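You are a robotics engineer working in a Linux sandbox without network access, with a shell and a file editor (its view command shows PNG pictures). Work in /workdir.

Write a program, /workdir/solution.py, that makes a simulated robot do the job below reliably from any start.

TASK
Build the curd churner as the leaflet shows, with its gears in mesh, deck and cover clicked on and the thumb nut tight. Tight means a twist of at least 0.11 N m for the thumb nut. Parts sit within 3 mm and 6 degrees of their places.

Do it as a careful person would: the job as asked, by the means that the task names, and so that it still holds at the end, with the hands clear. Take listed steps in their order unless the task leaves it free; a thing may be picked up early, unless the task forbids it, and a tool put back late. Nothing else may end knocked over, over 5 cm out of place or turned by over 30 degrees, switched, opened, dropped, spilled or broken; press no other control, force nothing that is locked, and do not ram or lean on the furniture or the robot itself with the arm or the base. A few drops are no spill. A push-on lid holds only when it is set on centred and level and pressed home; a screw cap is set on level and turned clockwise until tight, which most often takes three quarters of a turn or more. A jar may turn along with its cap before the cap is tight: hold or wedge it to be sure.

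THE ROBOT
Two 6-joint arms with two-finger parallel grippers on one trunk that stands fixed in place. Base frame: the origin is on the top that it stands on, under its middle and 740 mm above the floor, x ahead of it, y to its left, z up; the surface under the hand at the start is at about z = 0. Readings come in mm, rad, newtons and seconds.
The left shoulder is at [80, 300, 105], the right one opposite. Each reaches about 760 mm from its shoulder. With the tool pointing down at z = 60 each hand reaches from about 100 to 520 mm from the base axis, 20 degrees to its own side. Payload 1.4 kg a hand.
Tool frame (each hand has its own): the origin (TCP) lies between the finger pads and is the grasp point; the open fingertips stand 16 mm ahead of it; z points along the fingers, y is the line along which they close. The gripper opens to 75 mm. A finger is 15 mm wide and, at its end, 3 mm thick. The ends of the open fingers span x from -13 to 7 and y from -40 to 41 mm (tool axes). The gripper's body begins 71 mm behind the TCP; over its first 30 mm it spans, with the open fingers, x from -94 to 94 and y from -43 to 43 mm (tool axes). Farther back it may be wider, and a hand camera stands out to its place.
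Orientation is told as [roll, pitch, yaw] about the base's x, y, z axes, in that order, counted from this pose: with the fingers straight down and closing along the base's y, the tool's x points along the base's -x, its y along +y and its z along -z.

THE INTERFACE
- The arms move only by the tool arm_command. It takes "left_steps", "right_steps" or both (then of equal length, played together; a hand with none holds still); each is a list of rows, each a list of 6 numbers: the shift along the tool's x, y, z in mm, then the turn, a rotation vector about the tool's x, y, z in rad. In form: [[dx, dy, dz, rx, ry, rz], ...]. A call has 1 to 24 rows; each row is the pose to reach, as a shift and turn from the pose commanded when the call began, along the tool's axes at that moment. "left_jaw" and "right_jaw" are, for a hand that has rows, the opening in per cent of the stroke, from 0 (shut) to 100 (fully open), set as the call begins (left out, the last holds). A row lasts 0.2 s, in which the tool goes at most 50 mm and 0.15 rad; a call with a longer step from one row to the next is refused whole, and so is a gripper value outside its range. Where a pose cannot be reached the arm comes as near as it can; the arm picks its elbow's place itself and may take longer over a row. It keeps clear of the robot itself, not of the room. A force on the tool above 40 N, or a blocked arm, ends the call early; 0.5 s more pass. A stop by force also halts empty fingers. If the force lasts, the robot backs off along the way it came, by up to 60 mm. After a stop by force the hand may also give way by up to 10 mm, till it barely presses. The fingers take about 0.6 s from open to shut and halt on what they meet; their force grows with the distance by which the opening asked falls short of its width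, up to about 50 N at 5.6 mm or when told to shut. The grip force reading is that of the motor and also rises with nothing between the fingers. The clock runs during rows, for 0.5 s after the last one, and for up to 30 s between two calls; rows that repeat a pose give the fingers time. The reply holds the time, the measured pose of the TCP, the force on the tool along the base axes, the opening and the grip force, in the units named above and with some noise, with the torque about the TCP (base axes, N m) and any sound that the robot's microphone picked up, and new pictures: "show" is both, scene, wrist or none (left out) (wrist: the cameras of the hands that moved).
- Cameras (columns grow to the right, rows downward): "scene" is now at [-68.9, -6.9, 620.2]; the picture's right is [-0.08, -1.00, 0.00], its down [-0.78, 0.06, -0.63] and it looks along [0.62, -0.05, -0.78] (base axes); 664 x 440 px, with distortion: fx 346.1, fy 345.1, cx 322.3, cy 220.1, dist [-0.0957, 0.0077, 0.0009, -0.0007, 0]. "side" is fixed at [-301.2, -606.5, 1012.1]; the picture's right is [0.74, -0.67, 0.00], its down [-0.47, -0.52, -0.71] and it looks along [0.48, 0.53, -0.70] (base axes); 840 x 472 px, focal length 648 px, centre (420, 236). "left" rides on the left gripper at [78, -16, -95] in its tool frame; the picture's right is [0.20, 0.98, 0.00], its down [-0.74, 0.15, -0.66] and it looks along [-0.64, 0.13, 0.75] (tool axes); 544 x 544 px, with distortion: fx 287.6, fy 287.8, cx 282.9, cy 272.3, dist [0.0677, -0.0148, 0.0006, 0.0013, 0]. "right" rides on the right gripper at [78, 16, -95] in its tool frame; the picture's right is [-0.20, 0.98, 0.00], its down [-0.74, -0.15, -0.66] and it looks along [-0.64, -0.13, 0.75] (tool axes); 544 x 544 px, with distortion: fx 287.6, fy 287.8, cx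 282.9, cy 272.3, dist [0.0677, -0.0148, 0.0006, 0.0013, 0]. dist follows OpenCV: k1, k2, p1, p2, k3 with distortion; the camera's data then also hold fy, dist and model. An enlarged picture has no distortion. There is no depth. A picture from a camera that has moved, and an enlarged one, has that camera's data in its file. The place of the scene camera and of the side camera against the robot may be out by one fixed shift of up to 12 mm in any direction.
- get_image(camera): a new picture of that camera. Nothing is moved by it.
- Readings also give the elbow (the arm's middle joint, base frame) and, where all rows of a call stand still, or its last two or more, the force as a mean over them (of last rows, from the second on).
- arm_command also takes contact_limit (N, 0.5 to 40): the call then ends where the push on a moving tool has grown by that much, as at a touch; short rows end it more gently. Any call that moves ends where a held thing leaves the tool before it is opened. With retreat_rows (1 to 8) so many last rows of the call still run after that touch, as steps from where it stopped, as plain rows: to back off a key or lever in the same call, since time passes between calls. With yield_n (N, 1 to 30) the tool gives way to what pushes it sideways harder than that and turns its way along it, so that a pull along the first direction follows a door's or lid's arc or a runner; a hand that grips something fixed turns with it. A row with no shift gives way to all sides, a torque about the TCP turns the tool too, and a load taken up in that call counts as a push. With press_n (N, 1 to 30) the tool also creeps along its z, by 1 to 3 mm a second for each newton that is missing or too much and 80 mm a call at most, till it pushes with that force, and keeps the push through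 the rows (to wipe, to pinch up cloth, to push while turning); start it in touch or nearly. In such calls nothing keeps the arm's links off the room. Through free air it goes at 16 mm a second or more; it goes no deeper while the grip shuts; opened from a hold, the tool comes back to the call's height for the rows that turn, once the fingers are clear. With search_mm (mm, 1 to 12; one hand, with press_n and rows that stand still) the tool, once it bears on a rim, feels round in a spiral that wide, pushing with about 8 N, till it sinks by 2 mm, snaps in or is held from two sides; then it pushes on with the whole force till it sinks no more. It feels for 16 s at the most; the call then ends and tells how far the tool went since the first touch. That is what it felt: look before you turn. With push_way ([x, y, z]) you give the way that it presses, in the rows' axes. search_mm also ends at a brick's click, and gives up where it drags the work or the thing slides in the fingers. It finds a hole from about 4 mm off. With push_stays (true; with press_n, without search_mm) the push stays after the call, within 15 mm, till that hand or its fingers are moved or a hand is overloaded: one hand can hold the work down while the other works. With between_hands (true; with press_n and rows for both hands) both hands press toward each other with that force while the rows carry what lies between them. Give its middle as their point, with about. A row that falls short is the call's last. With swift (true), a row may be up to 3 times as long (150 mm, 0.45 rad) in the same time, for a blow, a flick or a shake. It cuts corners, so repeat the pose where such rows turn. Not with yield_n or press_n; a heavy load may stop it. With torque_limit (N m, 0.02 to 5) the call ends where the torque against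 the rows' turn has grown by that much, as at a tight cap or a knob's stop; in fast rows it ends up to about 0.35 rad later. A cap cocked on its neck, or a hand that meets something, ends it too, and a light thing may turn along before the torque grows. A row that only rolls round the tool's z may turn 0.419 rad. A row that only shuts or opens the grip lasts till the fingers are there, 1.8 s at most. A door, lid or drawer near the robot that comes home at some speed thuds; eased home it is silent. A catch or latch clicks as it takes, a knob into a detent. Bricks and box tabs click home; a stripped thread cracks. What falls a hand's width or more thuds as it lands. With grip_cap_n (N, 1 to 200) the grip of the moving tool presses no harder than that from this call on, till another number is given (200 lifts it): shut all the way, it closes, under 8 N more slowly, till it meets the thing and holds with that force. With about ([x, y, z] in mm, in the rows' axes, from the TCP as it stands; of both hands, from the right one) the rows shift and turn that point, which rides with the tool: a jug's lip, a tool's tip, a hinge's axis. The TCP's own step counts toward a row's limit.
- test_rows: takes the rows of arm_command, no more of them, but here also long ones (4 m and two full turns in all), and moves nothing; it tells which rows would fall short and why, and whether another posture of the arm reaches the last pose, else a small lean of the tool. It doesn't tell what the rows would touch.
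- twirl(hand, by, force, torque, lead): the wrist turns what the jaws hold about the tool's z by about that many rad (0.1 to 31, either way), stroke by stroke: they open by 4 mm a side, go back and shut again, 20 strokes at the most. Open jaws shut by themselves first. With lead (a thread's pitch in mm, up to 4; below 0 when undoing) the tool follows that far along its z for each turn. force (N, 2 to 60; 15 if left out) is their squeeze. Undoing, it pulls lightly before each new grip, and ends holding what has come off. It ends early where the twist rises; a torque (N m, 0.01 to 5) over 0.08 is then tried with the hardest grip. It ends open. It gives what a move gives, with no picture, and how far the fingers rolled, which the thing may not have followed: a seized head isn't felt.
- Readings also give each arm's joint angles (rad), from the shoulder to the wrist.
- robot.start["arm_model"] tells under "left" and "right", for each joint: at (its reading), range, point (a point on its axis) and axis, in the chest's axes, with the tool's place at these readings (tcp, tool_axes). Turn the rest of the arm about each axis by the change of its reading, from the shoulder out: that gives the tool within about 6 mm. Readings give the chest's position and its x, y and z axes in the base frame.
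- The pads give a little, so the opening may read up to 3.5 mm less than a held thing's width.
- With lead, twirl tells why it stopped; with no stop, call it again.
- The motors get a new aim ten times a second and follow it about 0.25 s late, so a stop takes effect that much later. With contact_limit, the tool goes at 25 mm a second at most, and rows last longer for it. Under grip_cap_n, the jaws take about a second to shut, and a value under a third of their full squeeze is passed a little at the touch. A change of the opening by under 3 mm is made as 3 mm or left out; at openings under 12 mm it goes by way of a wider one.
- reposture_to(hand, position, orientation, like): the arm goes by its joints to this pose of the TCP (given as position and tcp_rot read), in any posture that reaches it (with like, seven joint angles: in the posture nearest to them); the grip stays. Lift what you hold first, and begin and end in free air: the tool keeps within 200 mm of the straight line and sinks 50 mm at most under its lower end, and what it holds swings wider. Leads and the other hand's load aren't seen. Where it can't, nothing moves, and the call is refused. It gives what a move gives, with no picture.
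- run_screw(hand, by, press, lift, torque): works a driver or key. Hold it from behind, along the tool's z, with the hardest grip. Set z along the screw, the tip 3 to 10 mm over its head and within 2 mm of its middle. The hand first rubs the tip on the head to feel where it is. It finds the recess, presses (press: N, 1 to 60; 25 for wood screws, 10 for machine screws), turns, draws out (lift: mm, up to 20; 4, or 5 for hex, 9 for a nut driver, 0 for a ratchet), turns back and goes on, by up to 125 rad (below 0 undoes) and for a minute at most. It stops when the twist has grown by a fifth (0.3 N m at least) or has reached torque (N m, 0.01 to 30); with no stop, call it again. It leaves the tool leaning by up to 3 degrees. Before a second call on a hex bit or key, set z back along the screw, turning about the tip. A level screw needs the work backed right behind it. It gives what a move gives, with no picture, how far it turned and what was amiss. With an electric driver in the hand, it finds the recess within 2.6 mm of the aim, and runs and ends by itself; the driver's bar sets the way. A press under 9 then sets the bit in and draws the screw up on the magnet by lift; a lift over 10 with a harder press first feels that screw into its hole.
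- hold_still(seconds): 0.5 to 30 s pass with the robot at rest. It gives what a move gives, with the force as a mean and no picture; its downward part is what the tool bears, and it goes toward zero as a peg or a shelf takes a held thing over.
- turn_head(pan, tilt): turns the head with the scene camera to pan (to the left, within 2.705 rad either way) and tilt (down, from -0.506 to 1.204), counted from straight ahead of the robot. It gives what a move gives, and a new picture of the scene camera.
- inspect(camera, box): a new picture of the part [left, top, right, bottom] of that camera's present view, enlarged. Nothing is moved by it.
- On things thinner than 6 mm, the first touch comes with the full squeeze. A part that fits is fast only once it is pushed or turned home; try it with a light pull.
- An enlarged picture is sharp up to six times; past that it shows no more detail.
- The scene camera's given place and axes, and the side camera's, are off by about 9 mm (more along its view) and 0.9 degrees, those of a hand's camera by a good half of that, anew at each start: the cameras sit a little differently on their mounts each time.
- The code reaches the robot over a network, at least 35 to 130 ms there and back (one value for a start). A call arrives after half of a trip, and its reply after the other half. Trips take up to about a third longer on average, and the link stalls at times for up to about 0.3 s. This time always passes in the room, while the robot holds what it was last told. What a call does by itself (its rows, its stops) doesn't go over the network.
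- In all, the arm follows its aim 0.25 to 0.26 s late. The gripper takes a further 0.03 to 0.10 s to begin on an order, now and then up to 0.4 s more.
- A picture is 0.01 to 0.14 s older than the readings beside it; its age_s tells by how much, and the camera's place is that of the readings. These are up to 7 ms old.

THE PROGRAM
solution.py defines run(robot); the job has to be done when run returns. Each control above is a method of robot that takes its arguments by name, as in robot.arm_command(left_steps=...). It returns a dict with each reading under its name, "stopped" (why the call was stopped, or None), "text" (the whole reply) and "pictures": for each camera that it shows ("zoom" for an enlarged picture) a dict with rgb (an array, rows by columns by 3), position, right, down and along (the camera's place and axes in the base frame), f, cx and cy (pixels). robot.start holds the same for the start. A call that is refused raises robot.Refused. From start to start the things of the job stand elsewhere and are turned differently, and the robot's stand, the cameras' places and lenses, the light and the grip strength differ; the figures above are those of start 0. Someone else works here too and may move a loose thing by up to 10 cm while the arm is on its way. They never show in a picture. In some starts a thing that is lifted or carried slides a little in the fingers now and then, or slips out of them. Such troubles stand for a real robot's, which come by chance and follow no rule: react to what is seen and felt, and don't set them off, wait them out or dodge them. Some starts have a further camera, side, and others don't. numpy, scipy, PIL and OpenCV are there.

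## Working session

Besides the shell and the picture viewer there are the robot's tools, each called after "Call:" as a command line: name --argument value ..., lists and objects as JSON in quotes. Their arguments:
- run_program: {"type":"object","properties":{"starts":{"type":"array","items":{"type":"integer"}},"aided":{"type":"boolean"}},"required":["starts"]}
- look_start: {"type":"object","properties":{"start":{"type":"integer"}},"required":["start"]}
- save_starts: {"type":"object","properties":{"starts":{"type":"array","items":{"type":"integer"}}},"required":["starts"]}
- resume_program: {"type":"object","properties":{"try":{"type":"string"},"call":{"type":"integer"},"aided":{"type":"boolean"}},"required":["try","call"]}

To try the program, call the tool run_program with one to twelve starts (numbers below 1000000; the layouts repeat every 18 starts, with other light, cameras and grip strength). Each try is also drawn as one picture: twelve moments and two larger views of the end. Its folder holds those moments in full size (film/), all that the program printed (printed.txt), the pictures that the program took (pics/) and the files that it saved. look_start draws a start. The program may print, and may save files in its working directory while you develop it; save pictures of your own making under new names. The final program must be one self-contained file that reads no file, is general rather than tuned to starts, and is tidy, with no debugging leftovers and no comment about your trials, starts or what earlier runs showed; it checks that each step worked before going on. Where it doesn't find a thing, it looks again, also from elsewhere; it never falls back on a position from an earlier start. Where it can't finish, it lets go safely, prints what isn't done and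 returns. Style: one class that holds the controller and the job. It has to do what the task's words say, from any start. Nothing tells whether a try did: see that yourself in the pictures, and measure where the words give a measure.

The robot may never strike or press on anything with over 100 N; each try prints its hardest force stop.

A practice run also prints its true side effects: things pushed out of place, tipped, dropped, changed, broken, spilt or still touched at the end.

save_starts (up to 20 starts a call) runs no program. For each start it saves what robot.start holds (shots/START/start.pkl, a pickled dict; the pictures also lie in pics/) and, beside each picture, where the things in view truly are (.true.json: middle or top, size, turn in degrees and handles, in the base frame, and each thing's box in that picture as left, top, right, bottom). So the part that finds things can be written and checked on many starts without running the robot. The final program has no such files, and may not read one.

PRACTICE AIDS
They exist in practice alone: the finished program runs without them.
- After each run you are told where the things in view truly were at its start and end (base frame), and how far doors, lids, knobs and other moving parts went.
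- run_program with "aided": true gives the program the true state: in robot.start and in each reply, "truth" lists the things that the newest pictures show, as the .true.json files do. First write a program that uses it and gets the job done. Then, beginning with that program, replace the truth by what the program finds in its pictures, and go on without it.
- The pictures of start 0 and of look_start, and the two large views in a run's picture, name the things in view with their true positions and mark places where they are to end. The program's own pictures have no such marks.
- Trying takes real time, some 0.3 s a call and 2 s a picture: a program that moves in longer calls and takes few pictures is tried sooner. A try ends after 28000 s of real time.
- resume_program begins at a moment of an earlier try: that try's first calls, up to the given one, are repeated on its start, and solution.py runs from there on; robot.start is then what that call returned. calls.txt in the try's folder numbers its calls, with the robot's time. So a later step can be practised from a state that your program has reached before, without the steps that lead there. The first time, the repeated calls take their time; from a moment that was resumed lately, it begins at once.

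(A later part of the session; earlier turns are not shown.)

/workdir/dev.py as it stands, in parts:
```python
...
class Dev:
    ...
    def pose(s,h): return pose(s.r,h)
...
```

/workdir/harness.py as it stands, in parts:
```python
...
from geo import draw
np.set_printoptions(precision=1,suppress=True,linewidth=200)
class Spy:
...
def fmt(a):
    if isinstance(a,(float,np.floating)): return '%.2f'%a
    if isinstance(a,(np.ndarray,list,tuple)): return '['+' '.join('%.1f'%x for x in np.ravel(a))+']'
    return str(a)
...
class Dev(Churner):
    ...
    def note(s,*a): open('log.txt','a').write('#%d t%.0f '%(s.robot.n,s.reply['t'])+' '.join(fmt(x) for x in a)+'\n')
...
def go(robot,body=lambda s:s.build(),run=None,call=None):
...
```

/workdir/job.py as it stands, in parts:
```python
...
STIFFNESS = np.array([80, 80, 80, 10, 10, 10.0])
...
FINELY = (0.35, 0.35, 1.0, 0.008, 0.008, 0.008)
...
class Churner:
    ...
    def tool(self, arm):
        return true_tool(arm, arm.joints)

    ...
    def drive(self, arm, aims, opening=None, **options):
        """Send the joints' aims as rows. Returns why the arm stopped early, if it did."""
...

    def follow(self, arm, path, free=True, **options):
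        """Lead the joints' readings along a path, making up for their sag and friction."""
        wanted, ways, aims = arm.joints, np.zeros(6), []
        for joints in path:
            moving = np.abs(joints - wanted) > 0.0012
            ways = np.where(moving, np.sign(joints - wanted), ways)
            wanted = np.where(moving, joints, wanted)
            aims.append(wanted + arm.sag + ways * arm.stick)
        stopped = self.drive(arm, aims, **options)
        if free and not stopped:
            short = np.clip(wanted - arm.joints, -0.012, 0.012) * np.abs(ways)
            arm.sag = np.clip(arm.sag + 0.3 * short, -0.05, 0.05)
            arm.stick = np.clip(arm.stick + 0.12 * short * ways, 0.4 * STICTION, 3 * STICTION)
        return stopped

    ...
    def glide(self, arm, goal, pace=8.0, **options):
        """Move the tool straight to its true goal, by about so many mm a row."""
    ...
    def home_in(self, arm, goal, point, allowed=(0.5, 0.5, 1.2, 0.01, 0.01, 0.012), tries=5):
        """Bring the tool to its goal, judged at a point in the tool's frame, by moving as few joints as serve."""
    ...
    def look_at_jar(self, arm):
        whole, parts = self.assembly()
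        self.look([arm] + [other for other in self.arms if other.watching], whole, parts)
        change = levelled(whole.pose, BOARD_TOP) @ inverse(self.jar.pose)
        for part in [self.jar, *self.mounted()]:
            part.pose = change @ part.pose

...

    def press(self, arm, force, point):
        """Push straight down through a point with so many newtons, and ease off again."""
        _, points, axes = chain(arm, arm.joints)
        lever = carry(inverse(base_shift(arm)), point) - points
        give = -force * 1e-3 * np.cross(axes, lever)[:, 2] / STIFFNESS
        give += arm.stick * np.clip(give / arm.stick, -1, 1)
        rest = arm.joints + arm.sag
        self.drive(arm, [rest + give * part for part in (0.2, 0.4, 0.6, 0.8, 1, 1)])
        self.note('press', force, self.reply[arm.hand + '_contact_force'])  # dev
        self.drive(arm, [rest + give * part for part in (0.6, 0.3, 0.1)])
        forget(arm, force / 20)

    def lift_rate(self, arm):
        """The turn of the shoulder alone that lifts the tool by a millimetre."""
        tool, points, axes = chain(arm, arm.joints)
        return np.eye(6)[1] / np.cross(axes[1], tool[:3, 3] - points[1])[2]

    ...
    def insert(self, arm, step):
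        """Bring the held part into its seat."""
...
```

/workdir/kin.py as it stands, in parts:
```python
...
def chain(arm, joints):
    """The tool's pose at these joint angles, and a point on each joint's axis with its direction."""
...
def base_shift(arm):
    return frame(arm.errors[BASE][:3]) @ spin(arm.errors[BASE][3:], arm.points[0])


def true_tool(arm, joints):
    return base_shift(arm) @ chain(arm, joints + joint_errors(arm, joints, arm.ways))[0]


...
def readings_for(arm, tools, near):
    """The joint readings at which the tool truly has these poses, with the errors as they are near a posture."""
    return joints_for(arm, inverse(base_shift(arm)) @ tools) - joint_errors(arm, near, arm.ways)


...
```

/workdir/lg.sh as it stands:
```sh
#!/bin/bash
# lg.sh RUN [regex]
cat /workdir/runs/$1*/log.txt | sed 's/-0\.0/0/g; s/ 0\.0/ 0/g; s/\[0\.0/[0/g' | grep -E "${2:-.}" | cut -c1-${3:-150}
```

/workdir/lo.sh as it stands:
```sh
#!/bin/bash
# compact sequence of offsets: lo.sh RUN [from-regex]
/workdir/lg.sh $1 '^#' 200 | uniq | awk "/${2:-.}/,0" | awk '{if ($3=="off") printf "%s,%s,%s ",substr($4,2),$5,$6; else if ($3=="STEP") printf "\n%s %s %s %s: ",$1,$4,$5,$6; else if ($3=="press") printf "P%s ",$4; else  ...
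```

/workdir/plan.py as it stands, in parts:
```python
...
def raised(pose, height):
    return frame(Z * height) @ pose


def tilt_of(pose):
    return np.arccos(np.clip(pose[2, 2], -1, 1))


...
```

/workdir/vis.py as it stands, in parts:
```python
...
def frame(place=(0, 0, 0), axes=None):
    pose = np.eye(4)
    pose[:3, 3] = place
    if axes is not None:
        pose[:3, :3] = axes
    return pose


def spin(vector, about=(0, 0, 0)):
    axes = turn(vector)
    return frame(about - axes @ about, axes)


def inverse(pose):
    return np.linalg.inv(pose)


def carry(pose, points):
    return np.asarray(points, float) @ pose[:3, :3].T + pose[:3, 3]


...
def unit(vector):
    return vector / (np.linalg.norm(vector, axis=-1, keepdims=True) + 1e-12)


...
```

```bash
cd /workdir && ./lo.sh 018; sed -i "s/if isinstance(a,(np.ndarray,list,tuple)): return/if isinstance(a,(np.ndarray,list,tuple)) and np.asarray(a).dtype.kind in 'fiub': return/" harness.py; ls runs/018_start0/state*; ./lg.sh 018 'look ch' | tail -2; tail -3 runs/018_start0/calls.txt
```

```text
#434 cover right 4.90: L L L L 0,-0.1,28.9 L 0,-0.1,29.0 L -0.1,-0.6,18.7 L 0,-0.7,16.2 L 0.4,-0.5,16.1 L 0.4,0.5,17.8 0.5,0.8,13.8 

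runs/018_start0/state0434.pkl
runs/018_start0/state0514.pkl
#506 t649 o097 look churner 60/1047,70/547 58/954,72/326 71/732,79/268 [0.1 0.1 0 0 -0.1 0.1 -0.1 0 0 0]
#519 t659 o099 look churner 61/976,71/549 59/948,74/329 73/726,77/260 [-0.3 0.3 0.1 0 0 0 0 0 0 0]
527 668.8 s arm_command
528 670.8 s arm_command
529 688.0 s arm_command
```

```bash
cd /workdir && cat > solution.py <<'E'
import sys
sys.path.insert(0,'/workdir')
from harness import *
def body_(s):
    arm=s.arms[1]; g=14.8
    at=lambda h:raised(s.jar.pose@frame((0,0,89.8)),h)@inverse(arm.grip)
    off=lambda:(s.tool(arm)@arm.grip@frame((14,0,0)))[:3,3]-(s.jar.pose@frame((14,0,89.8)))[:3,3]
    s.look_at_jar(arm)
    for dx in (-1,-.4,.2,.8):
        for dy in (-1,-.4,.2,.8):
            s.glide(arm,frame([dx,dy,0])@at(g+4),3)
            s.home_in(arm,frame([dx,dy,0])@true_tool(arm,readings_for(arm,at(g),arm.joints)+3*s.lift_rate(arm)),arm.grip[:3,3],FINELY,5); a=off()
            s.follow(arm,[arm.joints-d*s.lift_rate(arm) for d in (1.5,3,4,4)],free=False); b=off()
            s.follow(arm,[arm.joints-d*s.lift_rate(arm) for d in (1.5,3,4.5,6,6)],free=False); c=off()
            s.note('TAP',a,b,c)
            s.follow(arm,[arm.joints+d*s.lift_rate(arm) for d in np.linspace(0,g+3-c[2],4)],free=False)
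        s.look_at_jar(arm)
def run(robot): go(robot,body_,run='018',call=514)
E
```

```text
(no output)
```

Call:
resume_program --try "018_start0" --call 514

```text
start 0: the program ran to its end; ended at 826 s after 153 calls; force stops 0; side effects: ch cover is still touched; picture: runs/019_start0/film.png
truly, at the start (base frame, mm): churner beater middle [257.0, 190.0, 51.0], turned 103.0 degrees; small gear middle [216.0, -131.0, 14.0], turned -146.0 degrees; churner beater middle [276.0, 260.0, 51.0], turned 71.0 degrees; small gear middle [210.0, -4.0, 9.0], turned -151.0 degrees; big gear middle [308.0, -275.0, 32.0], turned -134.0 degrees; churner crank middle [295.0, 344.0, 24.0], turned 93.0 degrees; gear deck middle [464.0, 263.0, 43.0], turned 75.0 degrees; gear cover middle [378.0, -132.0, 18.0], turned -174.0 degrees; thumb nut middle [423.0, -295.0, 17.0], turned -177.0 degrees; churner jar middle [345.0, 40.0, 44.0], turned -90.0 degrees; churner work board middle [375.0, 40.0, 12.0], turned -90.0 degrees; purple stock tumbler middle [680.0, -425.0, 45.0], turned 90.0 degrees; blue stock tumbler middle [585.0, 575.0, 45.0], turned 90.0 degrees; churner leaflet middle [652.0, -38.0, 133.0], turned -90.0 degrees; red stock tumbler middle [675.0, -510.0, 45.0], turned 90.0 degrees; yellow stock tumbler middle [685.0, 505.0, 45.0], turned 90.0 degrees
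truly, at the end (base frame, mm): churner beater middle [327.0, 60.0, 58.0], turned 73.0 degrees; small gear middle [327.0, 60.0, 92.0], turned -17.0 degrees; churner beater middle [363.0, 60.0, 58.0], turned 17.0 degrees; small gear middle [363.0, 60.0, 92.0], turned -163.0 degrees; big gear middle [346.0, 26.0, 106.0], turned -89.0 degrees; churner crank middle [295.0, 344.0, 24.0], turned 93.0 degrees; gear deck middle [345.0, 40.0, 107.0], turned -90.0 degrees; gear cover middle [347.0, 40.0, 125.0], turned -90.0 degrees; thumb nut middle [423.0, -295.0, 17.0], turned -177.0 degrees; churner jar middle [345.0, 40.0, 44.0], turned -90.0 degrees; churner work board middle [375.0, 40.0, 12.0], turned -90.0 degrees; churner leaflet middle [652.0, -38.0, 133.0], turned -90.0 degrees; blue stock tumbler middle [585.0, 575.0, 45.0], turned 90.0 degrees; yellow stock tumbler middle [685.0, 505.0, 45.0], turned 90.0 degrees
calls 667 real 400
```

```bash
cd /workdir && ./lg.sh 019 'TAP|look|rror' 150 | cut -d' ' -f3-
```

```text
o099 look churner 60/1029,71/543 59/954,73/324 73/723,80/259 [0.2 -0.4 0.2 -0.1 0 -0.1 0 0 0 0]
TAP [-1.1 -0.2 18.7] [-1.6 0.7 14.6] [-1.6 1.4 13.9]
TAP [-0.6 -0.4 17.7] [-0.4 0 14.8] [0.1 -0.1 13.7]
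TAP [-1.3 0.3 18.6] [-1.0 0.8 14.1] [-0.7 0.7 13.7]
TAP [-0.7 0.6 19.2] [-0.6 0.5 14.9] [-1.0 1.5 13.9]
o101 look churner 60/1041,70/542 58/955,71/332 73/733,80/270 [-0.1 0.6 -0.5 0 0.1 0 0 0 0 0]
TAP [-1.6 -1.8 16.0] [-2.0 -1.7 14.6] [-1.9 -1.5 13.4]
TAP [-1.0 -1.5 19.1] [-1.8 -1.0 16.2] [-2.2 -0.3 13.9]
TAP [0.5 0.5 18.8] [-0.4 0.5 15.4] [-0.8 1.3 10.4]
TAP [-0.7 0.7 18.0] [-0.4 0.5 15.4] [-0.3 0.4 13.6]
o103 look churner 60/1034,72/538 58/952,71/323 72/735,68/272 [-0.8 0.5 0.6 0 -0.2 0.3 0 0 0 0]
TAP [0.4 -1.3 18.7] [0.4 -0.9 15.4] [0.2 -0.6 14.5]
TAP [0.5 -0.2 17.2] [1.0 -0.4 14.5] [1.2 -0.6 14.3]
TAP [0.2 0 17.7] [0.7 -0.5 16.2] [0.6 -0.2 14.2]
TAP [1.2 1.4 19.0] [1.5 1.7 15.1] [1.7 2.3 14.1]
o105 look churner 62/970,70/536 60/949,71/329 74/729,79/267 [-0.3 0.5 -0.4 -0.1 0 0.1 0.1 0.1 0 0]
TAP [0.9 -0.8 18.5] [0.8 -1.1 13.9] [0.6 -0.9 13.7]
TAP [0.6 0.4 17.6] [0.4 0.5 16.0] [0.1 0.1 13.9]
TAP [0.4 0.6 17.3] [-0.1 1.1 14.4] [0.2 0.8 13.9]
TAP [0 1.1 18.3] [-0.3 1.2 13.9] [0 1.9 13.7]
o107 look churner 60/1022,72/536 58/953,71/322 73/728,79/269 [1.4 -1.3 -0.1 0 0 -0.2 0.1 0 0 0]
```

```bash
cd /workdir && cat > solution.py <<'E'
import sys
sys.path.insert(0,'/workdir')
from harness import *
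def body_(s):
    arm=s.arms[1]; g=14.8
    at=lambda h:raised(s.jar.pose@frame((0,0,89.8)),h)@inverse(arm.grip)
    off=lambda:(s.tool(arm)@arm.grip@frame((14,0,0)))[:3,3]-(s.jar.pose@frame((14,0,89.8)))[:3,3]
    s.look_at_jar(arm)
    for amp,bias in ((5,7),(3,7),(5,10)):
        for dx,dy in ((0,0),(.8,0),(0,-.8),(-.7,.7)):
            sh=frame([dx,dy,0]); s.glide(arm,sh@at(g+3),3); a=off()
            P=carry(s.jar.pose,[14,0,89.8+g+4.4])
            n=np.arange(1,23); A=np.radians(amp)*np.minimum(1,np.minimum(n/3,(22-n)/4)); ph=n*2*np.pi/9
            T=[sh@raised(spin(x*np.array([np.cos(f),np.sin(f),0]),P)@at(g),3-min(1,k/5)*(3+bias)) for k,x,f in zip(n,A,ph)]
            t=time.time(); s.follow(arm,readings_for(arm,np.array(T),arm.joints),free=False); b=off()
            s.note('WOB',amp,bias,a,b,s.reply['right_contact_force'],time.time()-t)
            if b[2]<g-2: s.glide(arm,frame([*b[:2],0])@at(g+2),3,free=False)
        s.glide(arm,at(g+3),3); t=time.process_time(); s.look_at_jar(arm); s.note('cpu',time.process_time()-t)
def run(robot): go(robot,body_,run='018',call=514)
E
sed -i 's/^np.set_printoptions/cv2.setNumThreads(1)\nnp.set_printoptions/' harness.py
```

```text
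(no output)
```

Call:
resume_program --try "018_start0" --call 514

```text
start 0: the program ran to its end; ended at 743 s after 43 calls; force stops 0; side effects: ch cover is still touched; picture: runs/020_start0/film.png
truly, at the start (base frame, mm): churner beater middle [257.0, 190.0, 51.0], turned 103.0 degrees; small gear middle [216.0, -131.0, 14.0], turned -146.0 degrees; churner beater middle [276.0, 260.0, 51.0], turned 71.0 degrees; small gear middle [210.0, -4.0, 9.0], turned -151.0 degrees; big gear middle [308.0, -275.0, 32.0], turned -134.0 degrees; churner crank middle [295.0, 344.0, 24.0], turned 93.0 degrees; gear deck middle [464.0, 263.0, 43.0], turned 75.0 degrees; gear cover middle [378.0, -132.0, 18.0], turned -174.0 degrees; thumb nut middle [423.0, -295.0, 17.0], turned -177.0 degrees; churner jar middle [345.0, 40.0, 44.0], turned -90.0 degrees; churner work board middle [375.0, 40.0, 12.0], turned -90.0 degrees; purple stock tumbler middle [680.0, -425.0, 45.0], turned 90.0 degrees; blue stock tumbler middle [585.0, 575.0, 45.0], turned 90.0 degrees; churner leaflet middle [652.0, -38.0, 133.0], turned -90.0 degrees; red stock tumbler middle [675.0, -510.0, 45.0], turned 90.0 degrees; yellow stock tumbler middle [685.0, 505.0, 45.0], turned 90.0 degrees
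truly, at the end (base frame, mm): churner beater middle [327.0, 61.0, 58.0], turned 73.0 degrees; small gear middle [327.0, 61.0, 92.0], turned -16.0 degrees; churner beater middle [363.0, 61.0, 58.0], turned 17.0 degrees; small gear middle [363.0, 61.0, 92.0], turned -162.0 degrees; big gear middle [346.0, 26.0, 106.0], turned -92.0 degrees; churner crank middle [295.0, 344.0, 24.0], turned 93.0 degrees; gear deck middle [345.0, 40.0, 107.0], turned -90.0 degrees; gear cover middle [347.0, 39.0, 125.0], turned -90.0 degrees; thumb nut middle [423.0, -295.0, 17.0], turned -177.0 degrees; churner jar middle [345.0, 40.0, 44.0], turned -90.0 degrees; churner work board middle [375.0, 40.0, 12.0], turned -90.0 degrees; churner leaflet middle [652.0, -38.0, 133.0], turned -90.0 degrees; blue stock tumbler middle [585.0, 575.0, 45.0], turned 90.0 degrees; yellow stock tumbler middle [685.0, 505.0, 45.0], turned 90.0 degrees
calls 557 real 274
```

```bash
cd /workdir && ./lg.sh 020 'WOB|look|rror|cpu' 150 | cut -d' ' -f2-
```

```text
t658 o099 look churner 60/1029,71/543 58/955,73/324 73/726,80/260 [0.2 -0.4 0.2 -0.1 0 -0.1 0 0 0 0]
t666 WOB 5 7 [-0.2 0.5 18.2] [1.6 1.3 14.3] [4.5 3.5 4.0] 22.70
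t672 WOB 5 7 [1.4 0.8 19.7] [1.5 1.2 14.5] [6.6 5.7 5.6] 24.61
t679 WOB 5 7 [0.4 0.5 17.7] [1.4 1.4 14.5] [1.4 0.8 1.1] 16.76
t685 WOB 5 7 [-0.2 0.6 16.9] [1.0 1.7 14.9] [4.5 4.9 5.1] 16.75
t686 o101 look churner 61/999,71/538 59/944,73/327 71/732,77/263 [0.1 0.2 0.1 0 -0.1 0.1 0.2 0.1 0 0]
t686 cpu 1.62
t694 WOB 3 7 [-0.1 -1.1 18.1] [2.1 0.6 14.5] [0.7 -0.6 1.3] 18.78
t700 WOB 3 7 [1.2 0.9 18.2] [2.4 0.9 14.7] [4.2 3.5 3.1] 15.24
t707 WOB 3 7 [-0.2 -1.6 18.6] [2.1 0.1 14.8] [4.4 4.0 3.2] 16.50
t713 WOB 3 7 [0.2 -0.1 17.0] [1.1 2.2 14.6] [5.0 4.2 4.4] 14.87
t714 o103 look churner 60/1013,72/540 58/957,71/330 73/726,81/264 [0.3 -0.1 -0.1 -0.1 -0.1 0 0 0.1 0 0]
t714 cpu 1.47
t722 WOB 5 10 [0.7 0.9 18.5] [0.7 1.5 14.3] [3.9 2.2 5.8] 15.23
t728 WOB 5 10 [0.2 -0.5 17.0] [1.3 1.2 14.4] [1.7 0.6 1.9] 16.99
t735 WOB 5 10 [-0.7 -0.6 18.0] [1.0 0.5 14.6] [4.7 4.2 5.4] 17.46
t741 WOB 5 10 [-0.6 -0.3 18.5] [1.1 2.2 14.8] [6.9 6.5 6.8] 14.33
t742 o105 look churner 60/1017,72/532 58/956,72/323 73/733,79/269 [1.0 -0.9 0 -0.1 0 -0.2 0.1 0.2 0 0]
t742 cpu 1.35
```

```bash
cd /workdir && python - <<'E'
s=open('job.py').read()
s=s.replace('''    def follow(self, arm, path, free=True, **options):
        """Lead the joints' readings along a path, making up for their sag and friction."""
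        wanted, ways, aims = arm.joints, np.zeros(6), []
        for joints in path:''','''    def follow(self, arm, path, free=True, pushes=None, **options):
        """Lead the joints' readings along a path, making up for their sag and friction; pushes add to the aims."""
        wanted, ways, aims = arm.joints, np.zeros(6), []
        for joints in path:''')
s=s.replace("        stopped = self.drive(arm, aims, **options)\n        if free and","        stopped = self.drive(arm, aims if pushes is None else aims + pushes, **options)\n        if free and")
s=s.replace('''    def press(self, arm, force, point):
        """Push straight down through a point with so many newtons, and ease off again."""
        _, points, axes = chain(arm, arm.joints)
        lever = carry(inverse(base_shift(arm)), point) - points
        give = -force * 1e-3 * np.cross(axes, lever)[:, 2] / STIFFNESS
''','''    def give(self, arm, joints, point):
        """By how much the joints' aims must lead them to push straight down through a point with one newton."""
        _, points, axes = chain(arm, joints)
        return -1e-3 * np.cross(axes, carry(inverse(base_shift(arm)), point) - points)[:, 2] / STIFFNESS

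    def press(self, arm, force, point):
        """Push straight down through a point with so many newtons, and ease off again."""
        give = force * self.give(arm, arm.joints, point)
''')
open('job.py','w').write(s)
E
cat > solution.py <<'E'
import sys
sys.path.insert(0,'/workdir')
from harness import *
def body_(s):
    arm=s.arms[1]; g=14.8
    at=lambda h:raised(s.jar.pose@frame((0,0,89.8)),h)@inverse(arm.grip)
    off=lambda:(s.tool(arm)@arm.grip@frame((14,0,0)))[:3,3]-(s.jar.pose@frame((14,0,89.8)))[:3,3]
    s.look_at_jar(arm)
    for amp,F in ((5,3),(3,3),(5,5)):
        for dx,dy in ((0,0),(.8,0),(0,-.8),(-.7,.7)):
            sh=frame([dx,dy,0]); s.glide(arm,sh@at(g+2),3); a=off()
            P=carry(s.jar.pose,[14,0,89.8+g+4.4])
            n=np.arange(1,19); A=np.radians(amp)*np.minimum(1,np.minimum(n/2,(18-n)/3)); ph=n*2*np.pi/9
            T=[sh@raised(spin(x*np.array([np.cos(f),np.sin(f),0]),P)@at(g),2-min(1,k/3)*2.5) for k,x,f in zip(n,A,ph)]
            Q=readings_for(arm,np.array(T),arm.joints); pu=np.array([F*np.clip((k-2)/3,0,1)*s.give(arm,q,P) for k,q in zip(n,Q)])
            t=time.time(); s.follow(arm,Q,free=False,pushes=pu); b=off()
            s.note('WOB',amp,F,a,b,s.reply['right_contact_force'],time.time()-t)
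            if b[2]<g-2: s.glide(arm,frame([*b[:2],0])@at(g+2),3,free=False)
        s.glide(arm,at(g+3),3); s.look_at_jar(arm)
def run(robot): go(robot,body_,run='018',call=514)
E
```

```text
(no output)
```

Call:
resume_program --try "018_start0" --call 514

```text
start 0: the program ran to its end; ended at 736 s after 45 calls; force stops 0; side effects: ch cover is still touched; picture: runs/021_start0/film.png
truly, at the start (base frame, mm): churner beater middle [257.0, 190.0, 51.0], turned 103.0 degrees; small gear middle [216.0, -131.0, 14.0], turned -146.0 degrees; churner beater middle [276.0, 260.0, 51.0], turned 71.0 degrees; small gear middle [210.0, -4.0, 9.0], turned -151.0 degrees; big gear middle [308.0, -275.0, 32.0], turned -134.0 degrees; churner crank middle [295.0, 344.0, 24.0], turned 93.0 degrees; gear deck middle [464.0, 263.0, 43.0], turned 75.0 degrees; gear cover middle [378.0, -132.0, 18.0], turned -174.0 degrees; thumb nut middle [423.0, -295.0, 17.0], turned -177.0 degrees; churner jar middle [345.0, 40.0, 44.0], turned -90.0 degrees; churner work board middle [375.0, 40.0, 12.0], turned -90.0 degrees; purple stock tumbler middle [680.0, -425.0, 45.0], turned 90.0 degrees; blue stock tumbler middle [585.0, 575.0, 45.0], turned 90.0 degrees; churner leaflet middle [652.0, -38.0, 133.0], turned -90.0 degrees; red stock tumbler middle [675.0, -510.0, 45.0], turned 90.0 degrees; yellow stock tumbler middle [685.0, 505.0, 45.0], turned 90.0 degrees
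truly, at the end (base frame, mm): churner beater middle [327.0, 60.0, 58.0], turned 73.0 degrees; small gear middle [327.0, 60.0, 92.0], turned -14.0 degrees; churner beater middle [363.0, 60.0, 58.0], turned 17.0 degrees; small gear middle [363.0, 60.0, 92.0], turned -159.0 degrees; big gear middle [345.0, 26.0, 106.0], turned -94.0 degrees; churner crank middle [295.0, 344.0, 24.0], turned 93.0 degrees; gear deck middle [345.0, 40.0, 107.0], turned -90.0 degrees; gear cover middle [345.0, 38.0, 124.0], turned -90.0 degrees; thumb nut middle [423.0, -295.0, 17.0], turned -177.0 degrees; churner jar middle [345.0, 40.0, 44.0], turned -90.0 degrees; churner work board middle [375.0, 40.0, 12.0], turned -90.0 degrees; churner leaflet middle [652.0, -38.0, 133.0], turned -90.0 degrees; blue stock tumbler middle [585.0, 575.0, 45.0], turned 90.0 degrees; yellow stock tumbler middle [685.0, 505.0, 45.0], turned 90.0 degrees
calls 559 real 217
```

```bash
cd /workdir && ./lg.sh 021 'WOB|look|rror|cpu|heard' 150 | cut -d' ' -f2-
```

```text
t658 o099 look churner 60/1026,71/543 58/956,73/324 73/723,80/260 [0.2 -0.4 0.2 -0.1 0 -0.1 0 0 0 0]
t666 WOB 5 3 [-0.3 0.2 17.6] [-0.1 -0.7 13.6] [-5.0 -4.6 -0.8] 10.92
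t671 WOB 5 3 [0.4 0.4 18.4] [1.8 -1.0 13.8] [-3.3 -1.9 0] 11.99
t676 WOB 5 3 [0.3 -0.3 15.5] [0.4 -1.7 13.9] [-5.1 -3.9 0.1] 11.43
t682 WOB 5 3 [-1.0 1.0 15.2] [0.2 -2.3 5.3] [-4.4 -3.4 -3.3] 14.99
t684 o101 look churner 60/987,71/533 58/949,72/327 74/722,78/264 [0 0.1 -0.2 0 0 0.1 0 0 0 0]
t692 WOB 3 3 [0.7 0.9 19.3] [1.2 -1.4 13.4] [-6.6 -6.7 -2.0] 13.62
t697 WOB 3 3 [0.1 0 19.1] [0.2 -2.3 13.7] [-5.5 -5.2 -0.4] 13.35
t702 WOB 3 3 [0.4 -1.1 18.2] [0.4 -1.8 13.7] [-4.0 -4.7 0.4] 13.19
t708 WOB 3 3 [1.4 -1.2 15.1] [-0.7 -1.3 4.6] [-7.2 -8.0 -4.2] 12.13
t711 o103 look churner 60/1039,71/540 57/950,73/323 73/730,79/274 [-0.9 1.2 0.2 0 -0.1 0.2 0.1 -0.1 0 -0.2]
t718 WOB 5 5 [0.8 1.3 16.3] [0.1 -1.6 13.7] [-2.0 -0.3 3.4] 12.57
t724 WOB 5 5 [0.1 -0.9 16.0] [0.4 -1.7 13.5] [-7.9 -8.0 0.8] 15.31
t729 WOB 5 5 [-0.2 -0.7 16.0] [-0.1 -1.8 13.6] [-5.0 -4.0 2.3] 14.81
t734 WOB 5 5 [-0.2 0.7 14.6] [-1.2 -1.1 13.8] [0 0.2 4.5] 12.94
t736 o105 look churner 60/1067,68/550 58/954,73/322 74/736,81/278 [0.4 -0.5 -0.1 0 0 -0.1 0 0 0 0]
```

```bash
cd /workdir && cat > solution.py <<'E'
import sys
sys.path.insert(0,'/workdir')
from harness import *
def body_(s):
    arm=s.arms[1]; g=14.8
    at=lambda h:raised(s.jar.pose@frame((0,0,89.8)),h)@inverse(arm.grip)
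    off=lambda:(s.tool(arm)@arm.grip@frame((14,0,4.4)))[:3,3]-(s.jar.pose@frame((14,0,94.2)))[:3,3]
    s.look_at_jar(arm)
    P=carry(s.jar.pose,[14,0,89.8+g+4.4]); out=unit((P-arm.points[0])*[1,1,0]); side=np.cross(Z,out); B=np.array([out,side,Z])
    pose=lambda h,d,e,th:frame(-d*out+e*side+h*Z)@spin(-side*np.radians(th),P)@at(g)
    for mode,th in (('z',6),('f',6),('z',8.5)):
        for e in (0,.5,-.5,0):
            s.glide(arm,pose(4,.9,e,th),3); s.home_in(arm,pose(2.5,.9,e,th),carry(arm.grip,[14,0,4.4]),(.5,.4,1.2,.015,.015,.015),3); a=off()
            if mode=='z':
                T=[pose(h,.9,e,th) for h in (1,-.5,-2,-3.5,-5,-6.5,-8,-8)]; pu=None
            else:
                T=[pose(h,d,e,th) for h,d in ((1,.9),(-.5,.9),(-1.5,.9),(-2,.5),(-2.5,0),(-3,-1),(-3.5,-2),(-4,-3),(-4,-3))]
                pu=np.outer([0,0,1,2,3,3,3,3,3],s.give(arm,arm.joints,P))
            s.follow(arm,readings_for(arm,np.array(T),arm.joints),free=False,pushes=pu); b=off(); tl=np.degrees(tilt_of(s.tool(arm)@arm.grip))
            s.follow(arm,readings_for(arm,np.array([pose(-8,0,0,th*k) for k in (.9,.7,.5,.3,.1,0,0)]),arm.joints),free=False); c=off()
            s.note('TILT',mode,th,B@a,B@b,tl,B@c)
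            s.glide(arm,frame([*c[:2],0])@at(g+2),3,free=False)
        s.glide(arm,at(g+3),3); s.look_at_jar(arm)
def run(robot): go(robot,body_,run='018',call=514)
E
```

```text
(no output)
```

Call:
resume_program --try "018_start0" --call 514

```text
start 0: the program ran to its end; ended at 790 s after 94 calls; force stops 0; side effects: ch cover is still touched; picture: runs/022_start0/film.png
truly, at the start (base frame, mm): churner beater middle [257.0, 190.0, 51.0], turned 103.0 degrees; small gear middle [216.0, -131.0, 14.0], turned -146.0 degrees; churner beater middle [276.0, 260.0, 51.0], turned 71.0 degrees; small gear middle [210.0, -4.0, 9.0], turned -151.0 degrees; big gear middle [308.0, -275.0, 32.0], turned -134.0 degrees; churner crank middle [295.0, 344.0, 24.0], turned 93.0 degrees; gear deck middle [464.0, 263.0, 43.0], turned 75.0 degrees; gear cover middle [378.0, -132.0, 18.0], turned -174.0 degrees; thumb nut middle [423.0, -295.0, 17.0], turned -177.0 degrees; churner jar middle [345.0, 40.0, 44.0], turned -90.0 degrees; churner work board middle [375.0, 40.0, 12.0], turned -90.0 degrees; purple stock tumbler middle [680.0, -425.0, 45.0], turned 90.0 degrees; blue stock tumbler middle [585.0, 575.0, 45.0], turned 90.0 degrees; churner leaflet middle [652.0, -38.0, 133.0], turned -90.0 degrees; red stock tumbler middle [675.0, -510.0, 45.0], turned 90.0 degrees; yellow stock tumbler middle [685.0, 505.0, 45.0], turned 90.0 degrees
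truly, at the end (base frame, mm): churner beater middle [327.0, 60.0, 58.0], turned 73.0 degrees; small gear middle [327.0, 60.0, 92.0], turned -21.0 degrees; churner beater middle [363.0, 60.0, 58.0], turned 17.0 degrees; small gear middle [363.0, 61.0, 92.0], turned -166.0 degrees; big gear middle [346.0, 26.0, 106.0], turned -85.0 degrees; churner crank middle [295.0, 344.0, 24.0], turned 93.0 degrees; gear deck middle [345.0, 40.0, 107.0], turned -90.0 degrees; gear cover middle [347.0, 41.0, 125.0], turned -90.0 degrees; thumb nut middle [423.0, -295.0, 17.0], turned -177.0 degrees; churner jar middle [345.0, 40.0, 44.0], turned -90.0 degrees; churner work board middle [375.0, 40.0, 12.0], turned -90.0 degrees; churner leaflet middle [652.0, -38.0, 133.0], turned -90.0 degrees; blue stock tumbler middle [585.0, 575.0, 45.0], turned 90.0 degrees; yellow stock tumbler middle [685.0, 505.0, 45.0], turned 90.0 degrees
calls 608 real 325
```

```bash
cd /workdir && ./lg.sh 022 'TILT|look|rror|cpu|heard' 150 | cut -d' ' -f2-
```

```text
t658 o099 look churner 60/1029,71/543 58/956,73/324 73/726,80/260 [0.2 -0.4 0.2 -0.1 0 -0.1 0 0 0 0]
t669 TILT z 6 [-0.3 -0.4 15.5] [1.4 0.7 16.3] 7.13 [1.9 1.3 14.2]
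t677 TILT z 6 [-1.1 0.6 18.4] [1.3 1.6 16.1] 7.32 [1.4 0.1 14.3]
t688 TILT z 6 [-0.7 -1.2 17.6] [0.5 -1.8 16.0] 7.25 [0.8 -1.2 14.2]
t698 TILT z 6 [-0.3 -0.2 17.1] [0.4 -0.9 9.7] 6.47 [0.6 -0.5 8.2]
t700 o101 look churner 60/1020,72/542 58/961,73/329 71/733,78/266 [0.5 0 -0.6 -0.1 -0.1 0.1 0.2 0.1 0 0]
t710 TILT f 6 [-0.9 0.3 18.1] [-0.2 -0.3 13.3] 5.40 [0.7 0.1 8.2]
t720 TILT f 6 [-0.1 -0.2 17.4] [0.5 1.3 4.7] 4.59 [0.6 0.1 7.1]
t732 TILT f 6 [-1.1 0.4 16.5] [0 -0.1 13.8] 5.51 [0.7 -0.2 7.1]
t742 TILT f 6 [-0.6 -0.3 17.1] [1.1 -1.2 3.4] 4.25 [0.8 -0.5 6.9]
t744 o103 look churner 60/1001,72/538 58/950,72/329 73/729,78/266 [0 0.1 0.3 0 -0.1 0.1 0.1 0.1 0 0.1]
t754 TILT z 8.50 [-1.0 0 16.8] [0.5 0.7 9.6] 8.86 [0.7 0 4.7]
t765 TILT z 8.50 [-0.5 0.5 17.1] [0.4 0 9.7] 9.21 [0.5 -0.7 4.0]
t775 TILT z 8.50 [-0.9 -0.2 17.1] [0.4 -0.4 9.6] 9.07 [0.6 -0.3 5.3]
t786 TILT z 8.50 [-0.9 0 17.5] [0.4 0.3 11.1] 8.96 [0.6 0.3 6.5]
t789 o105 look churner 61/986,73/525 59/953,72/327 73/730,80/260 [0.6 -0.2 -0.5 -0.2 0 0 0 0 0 0]
```

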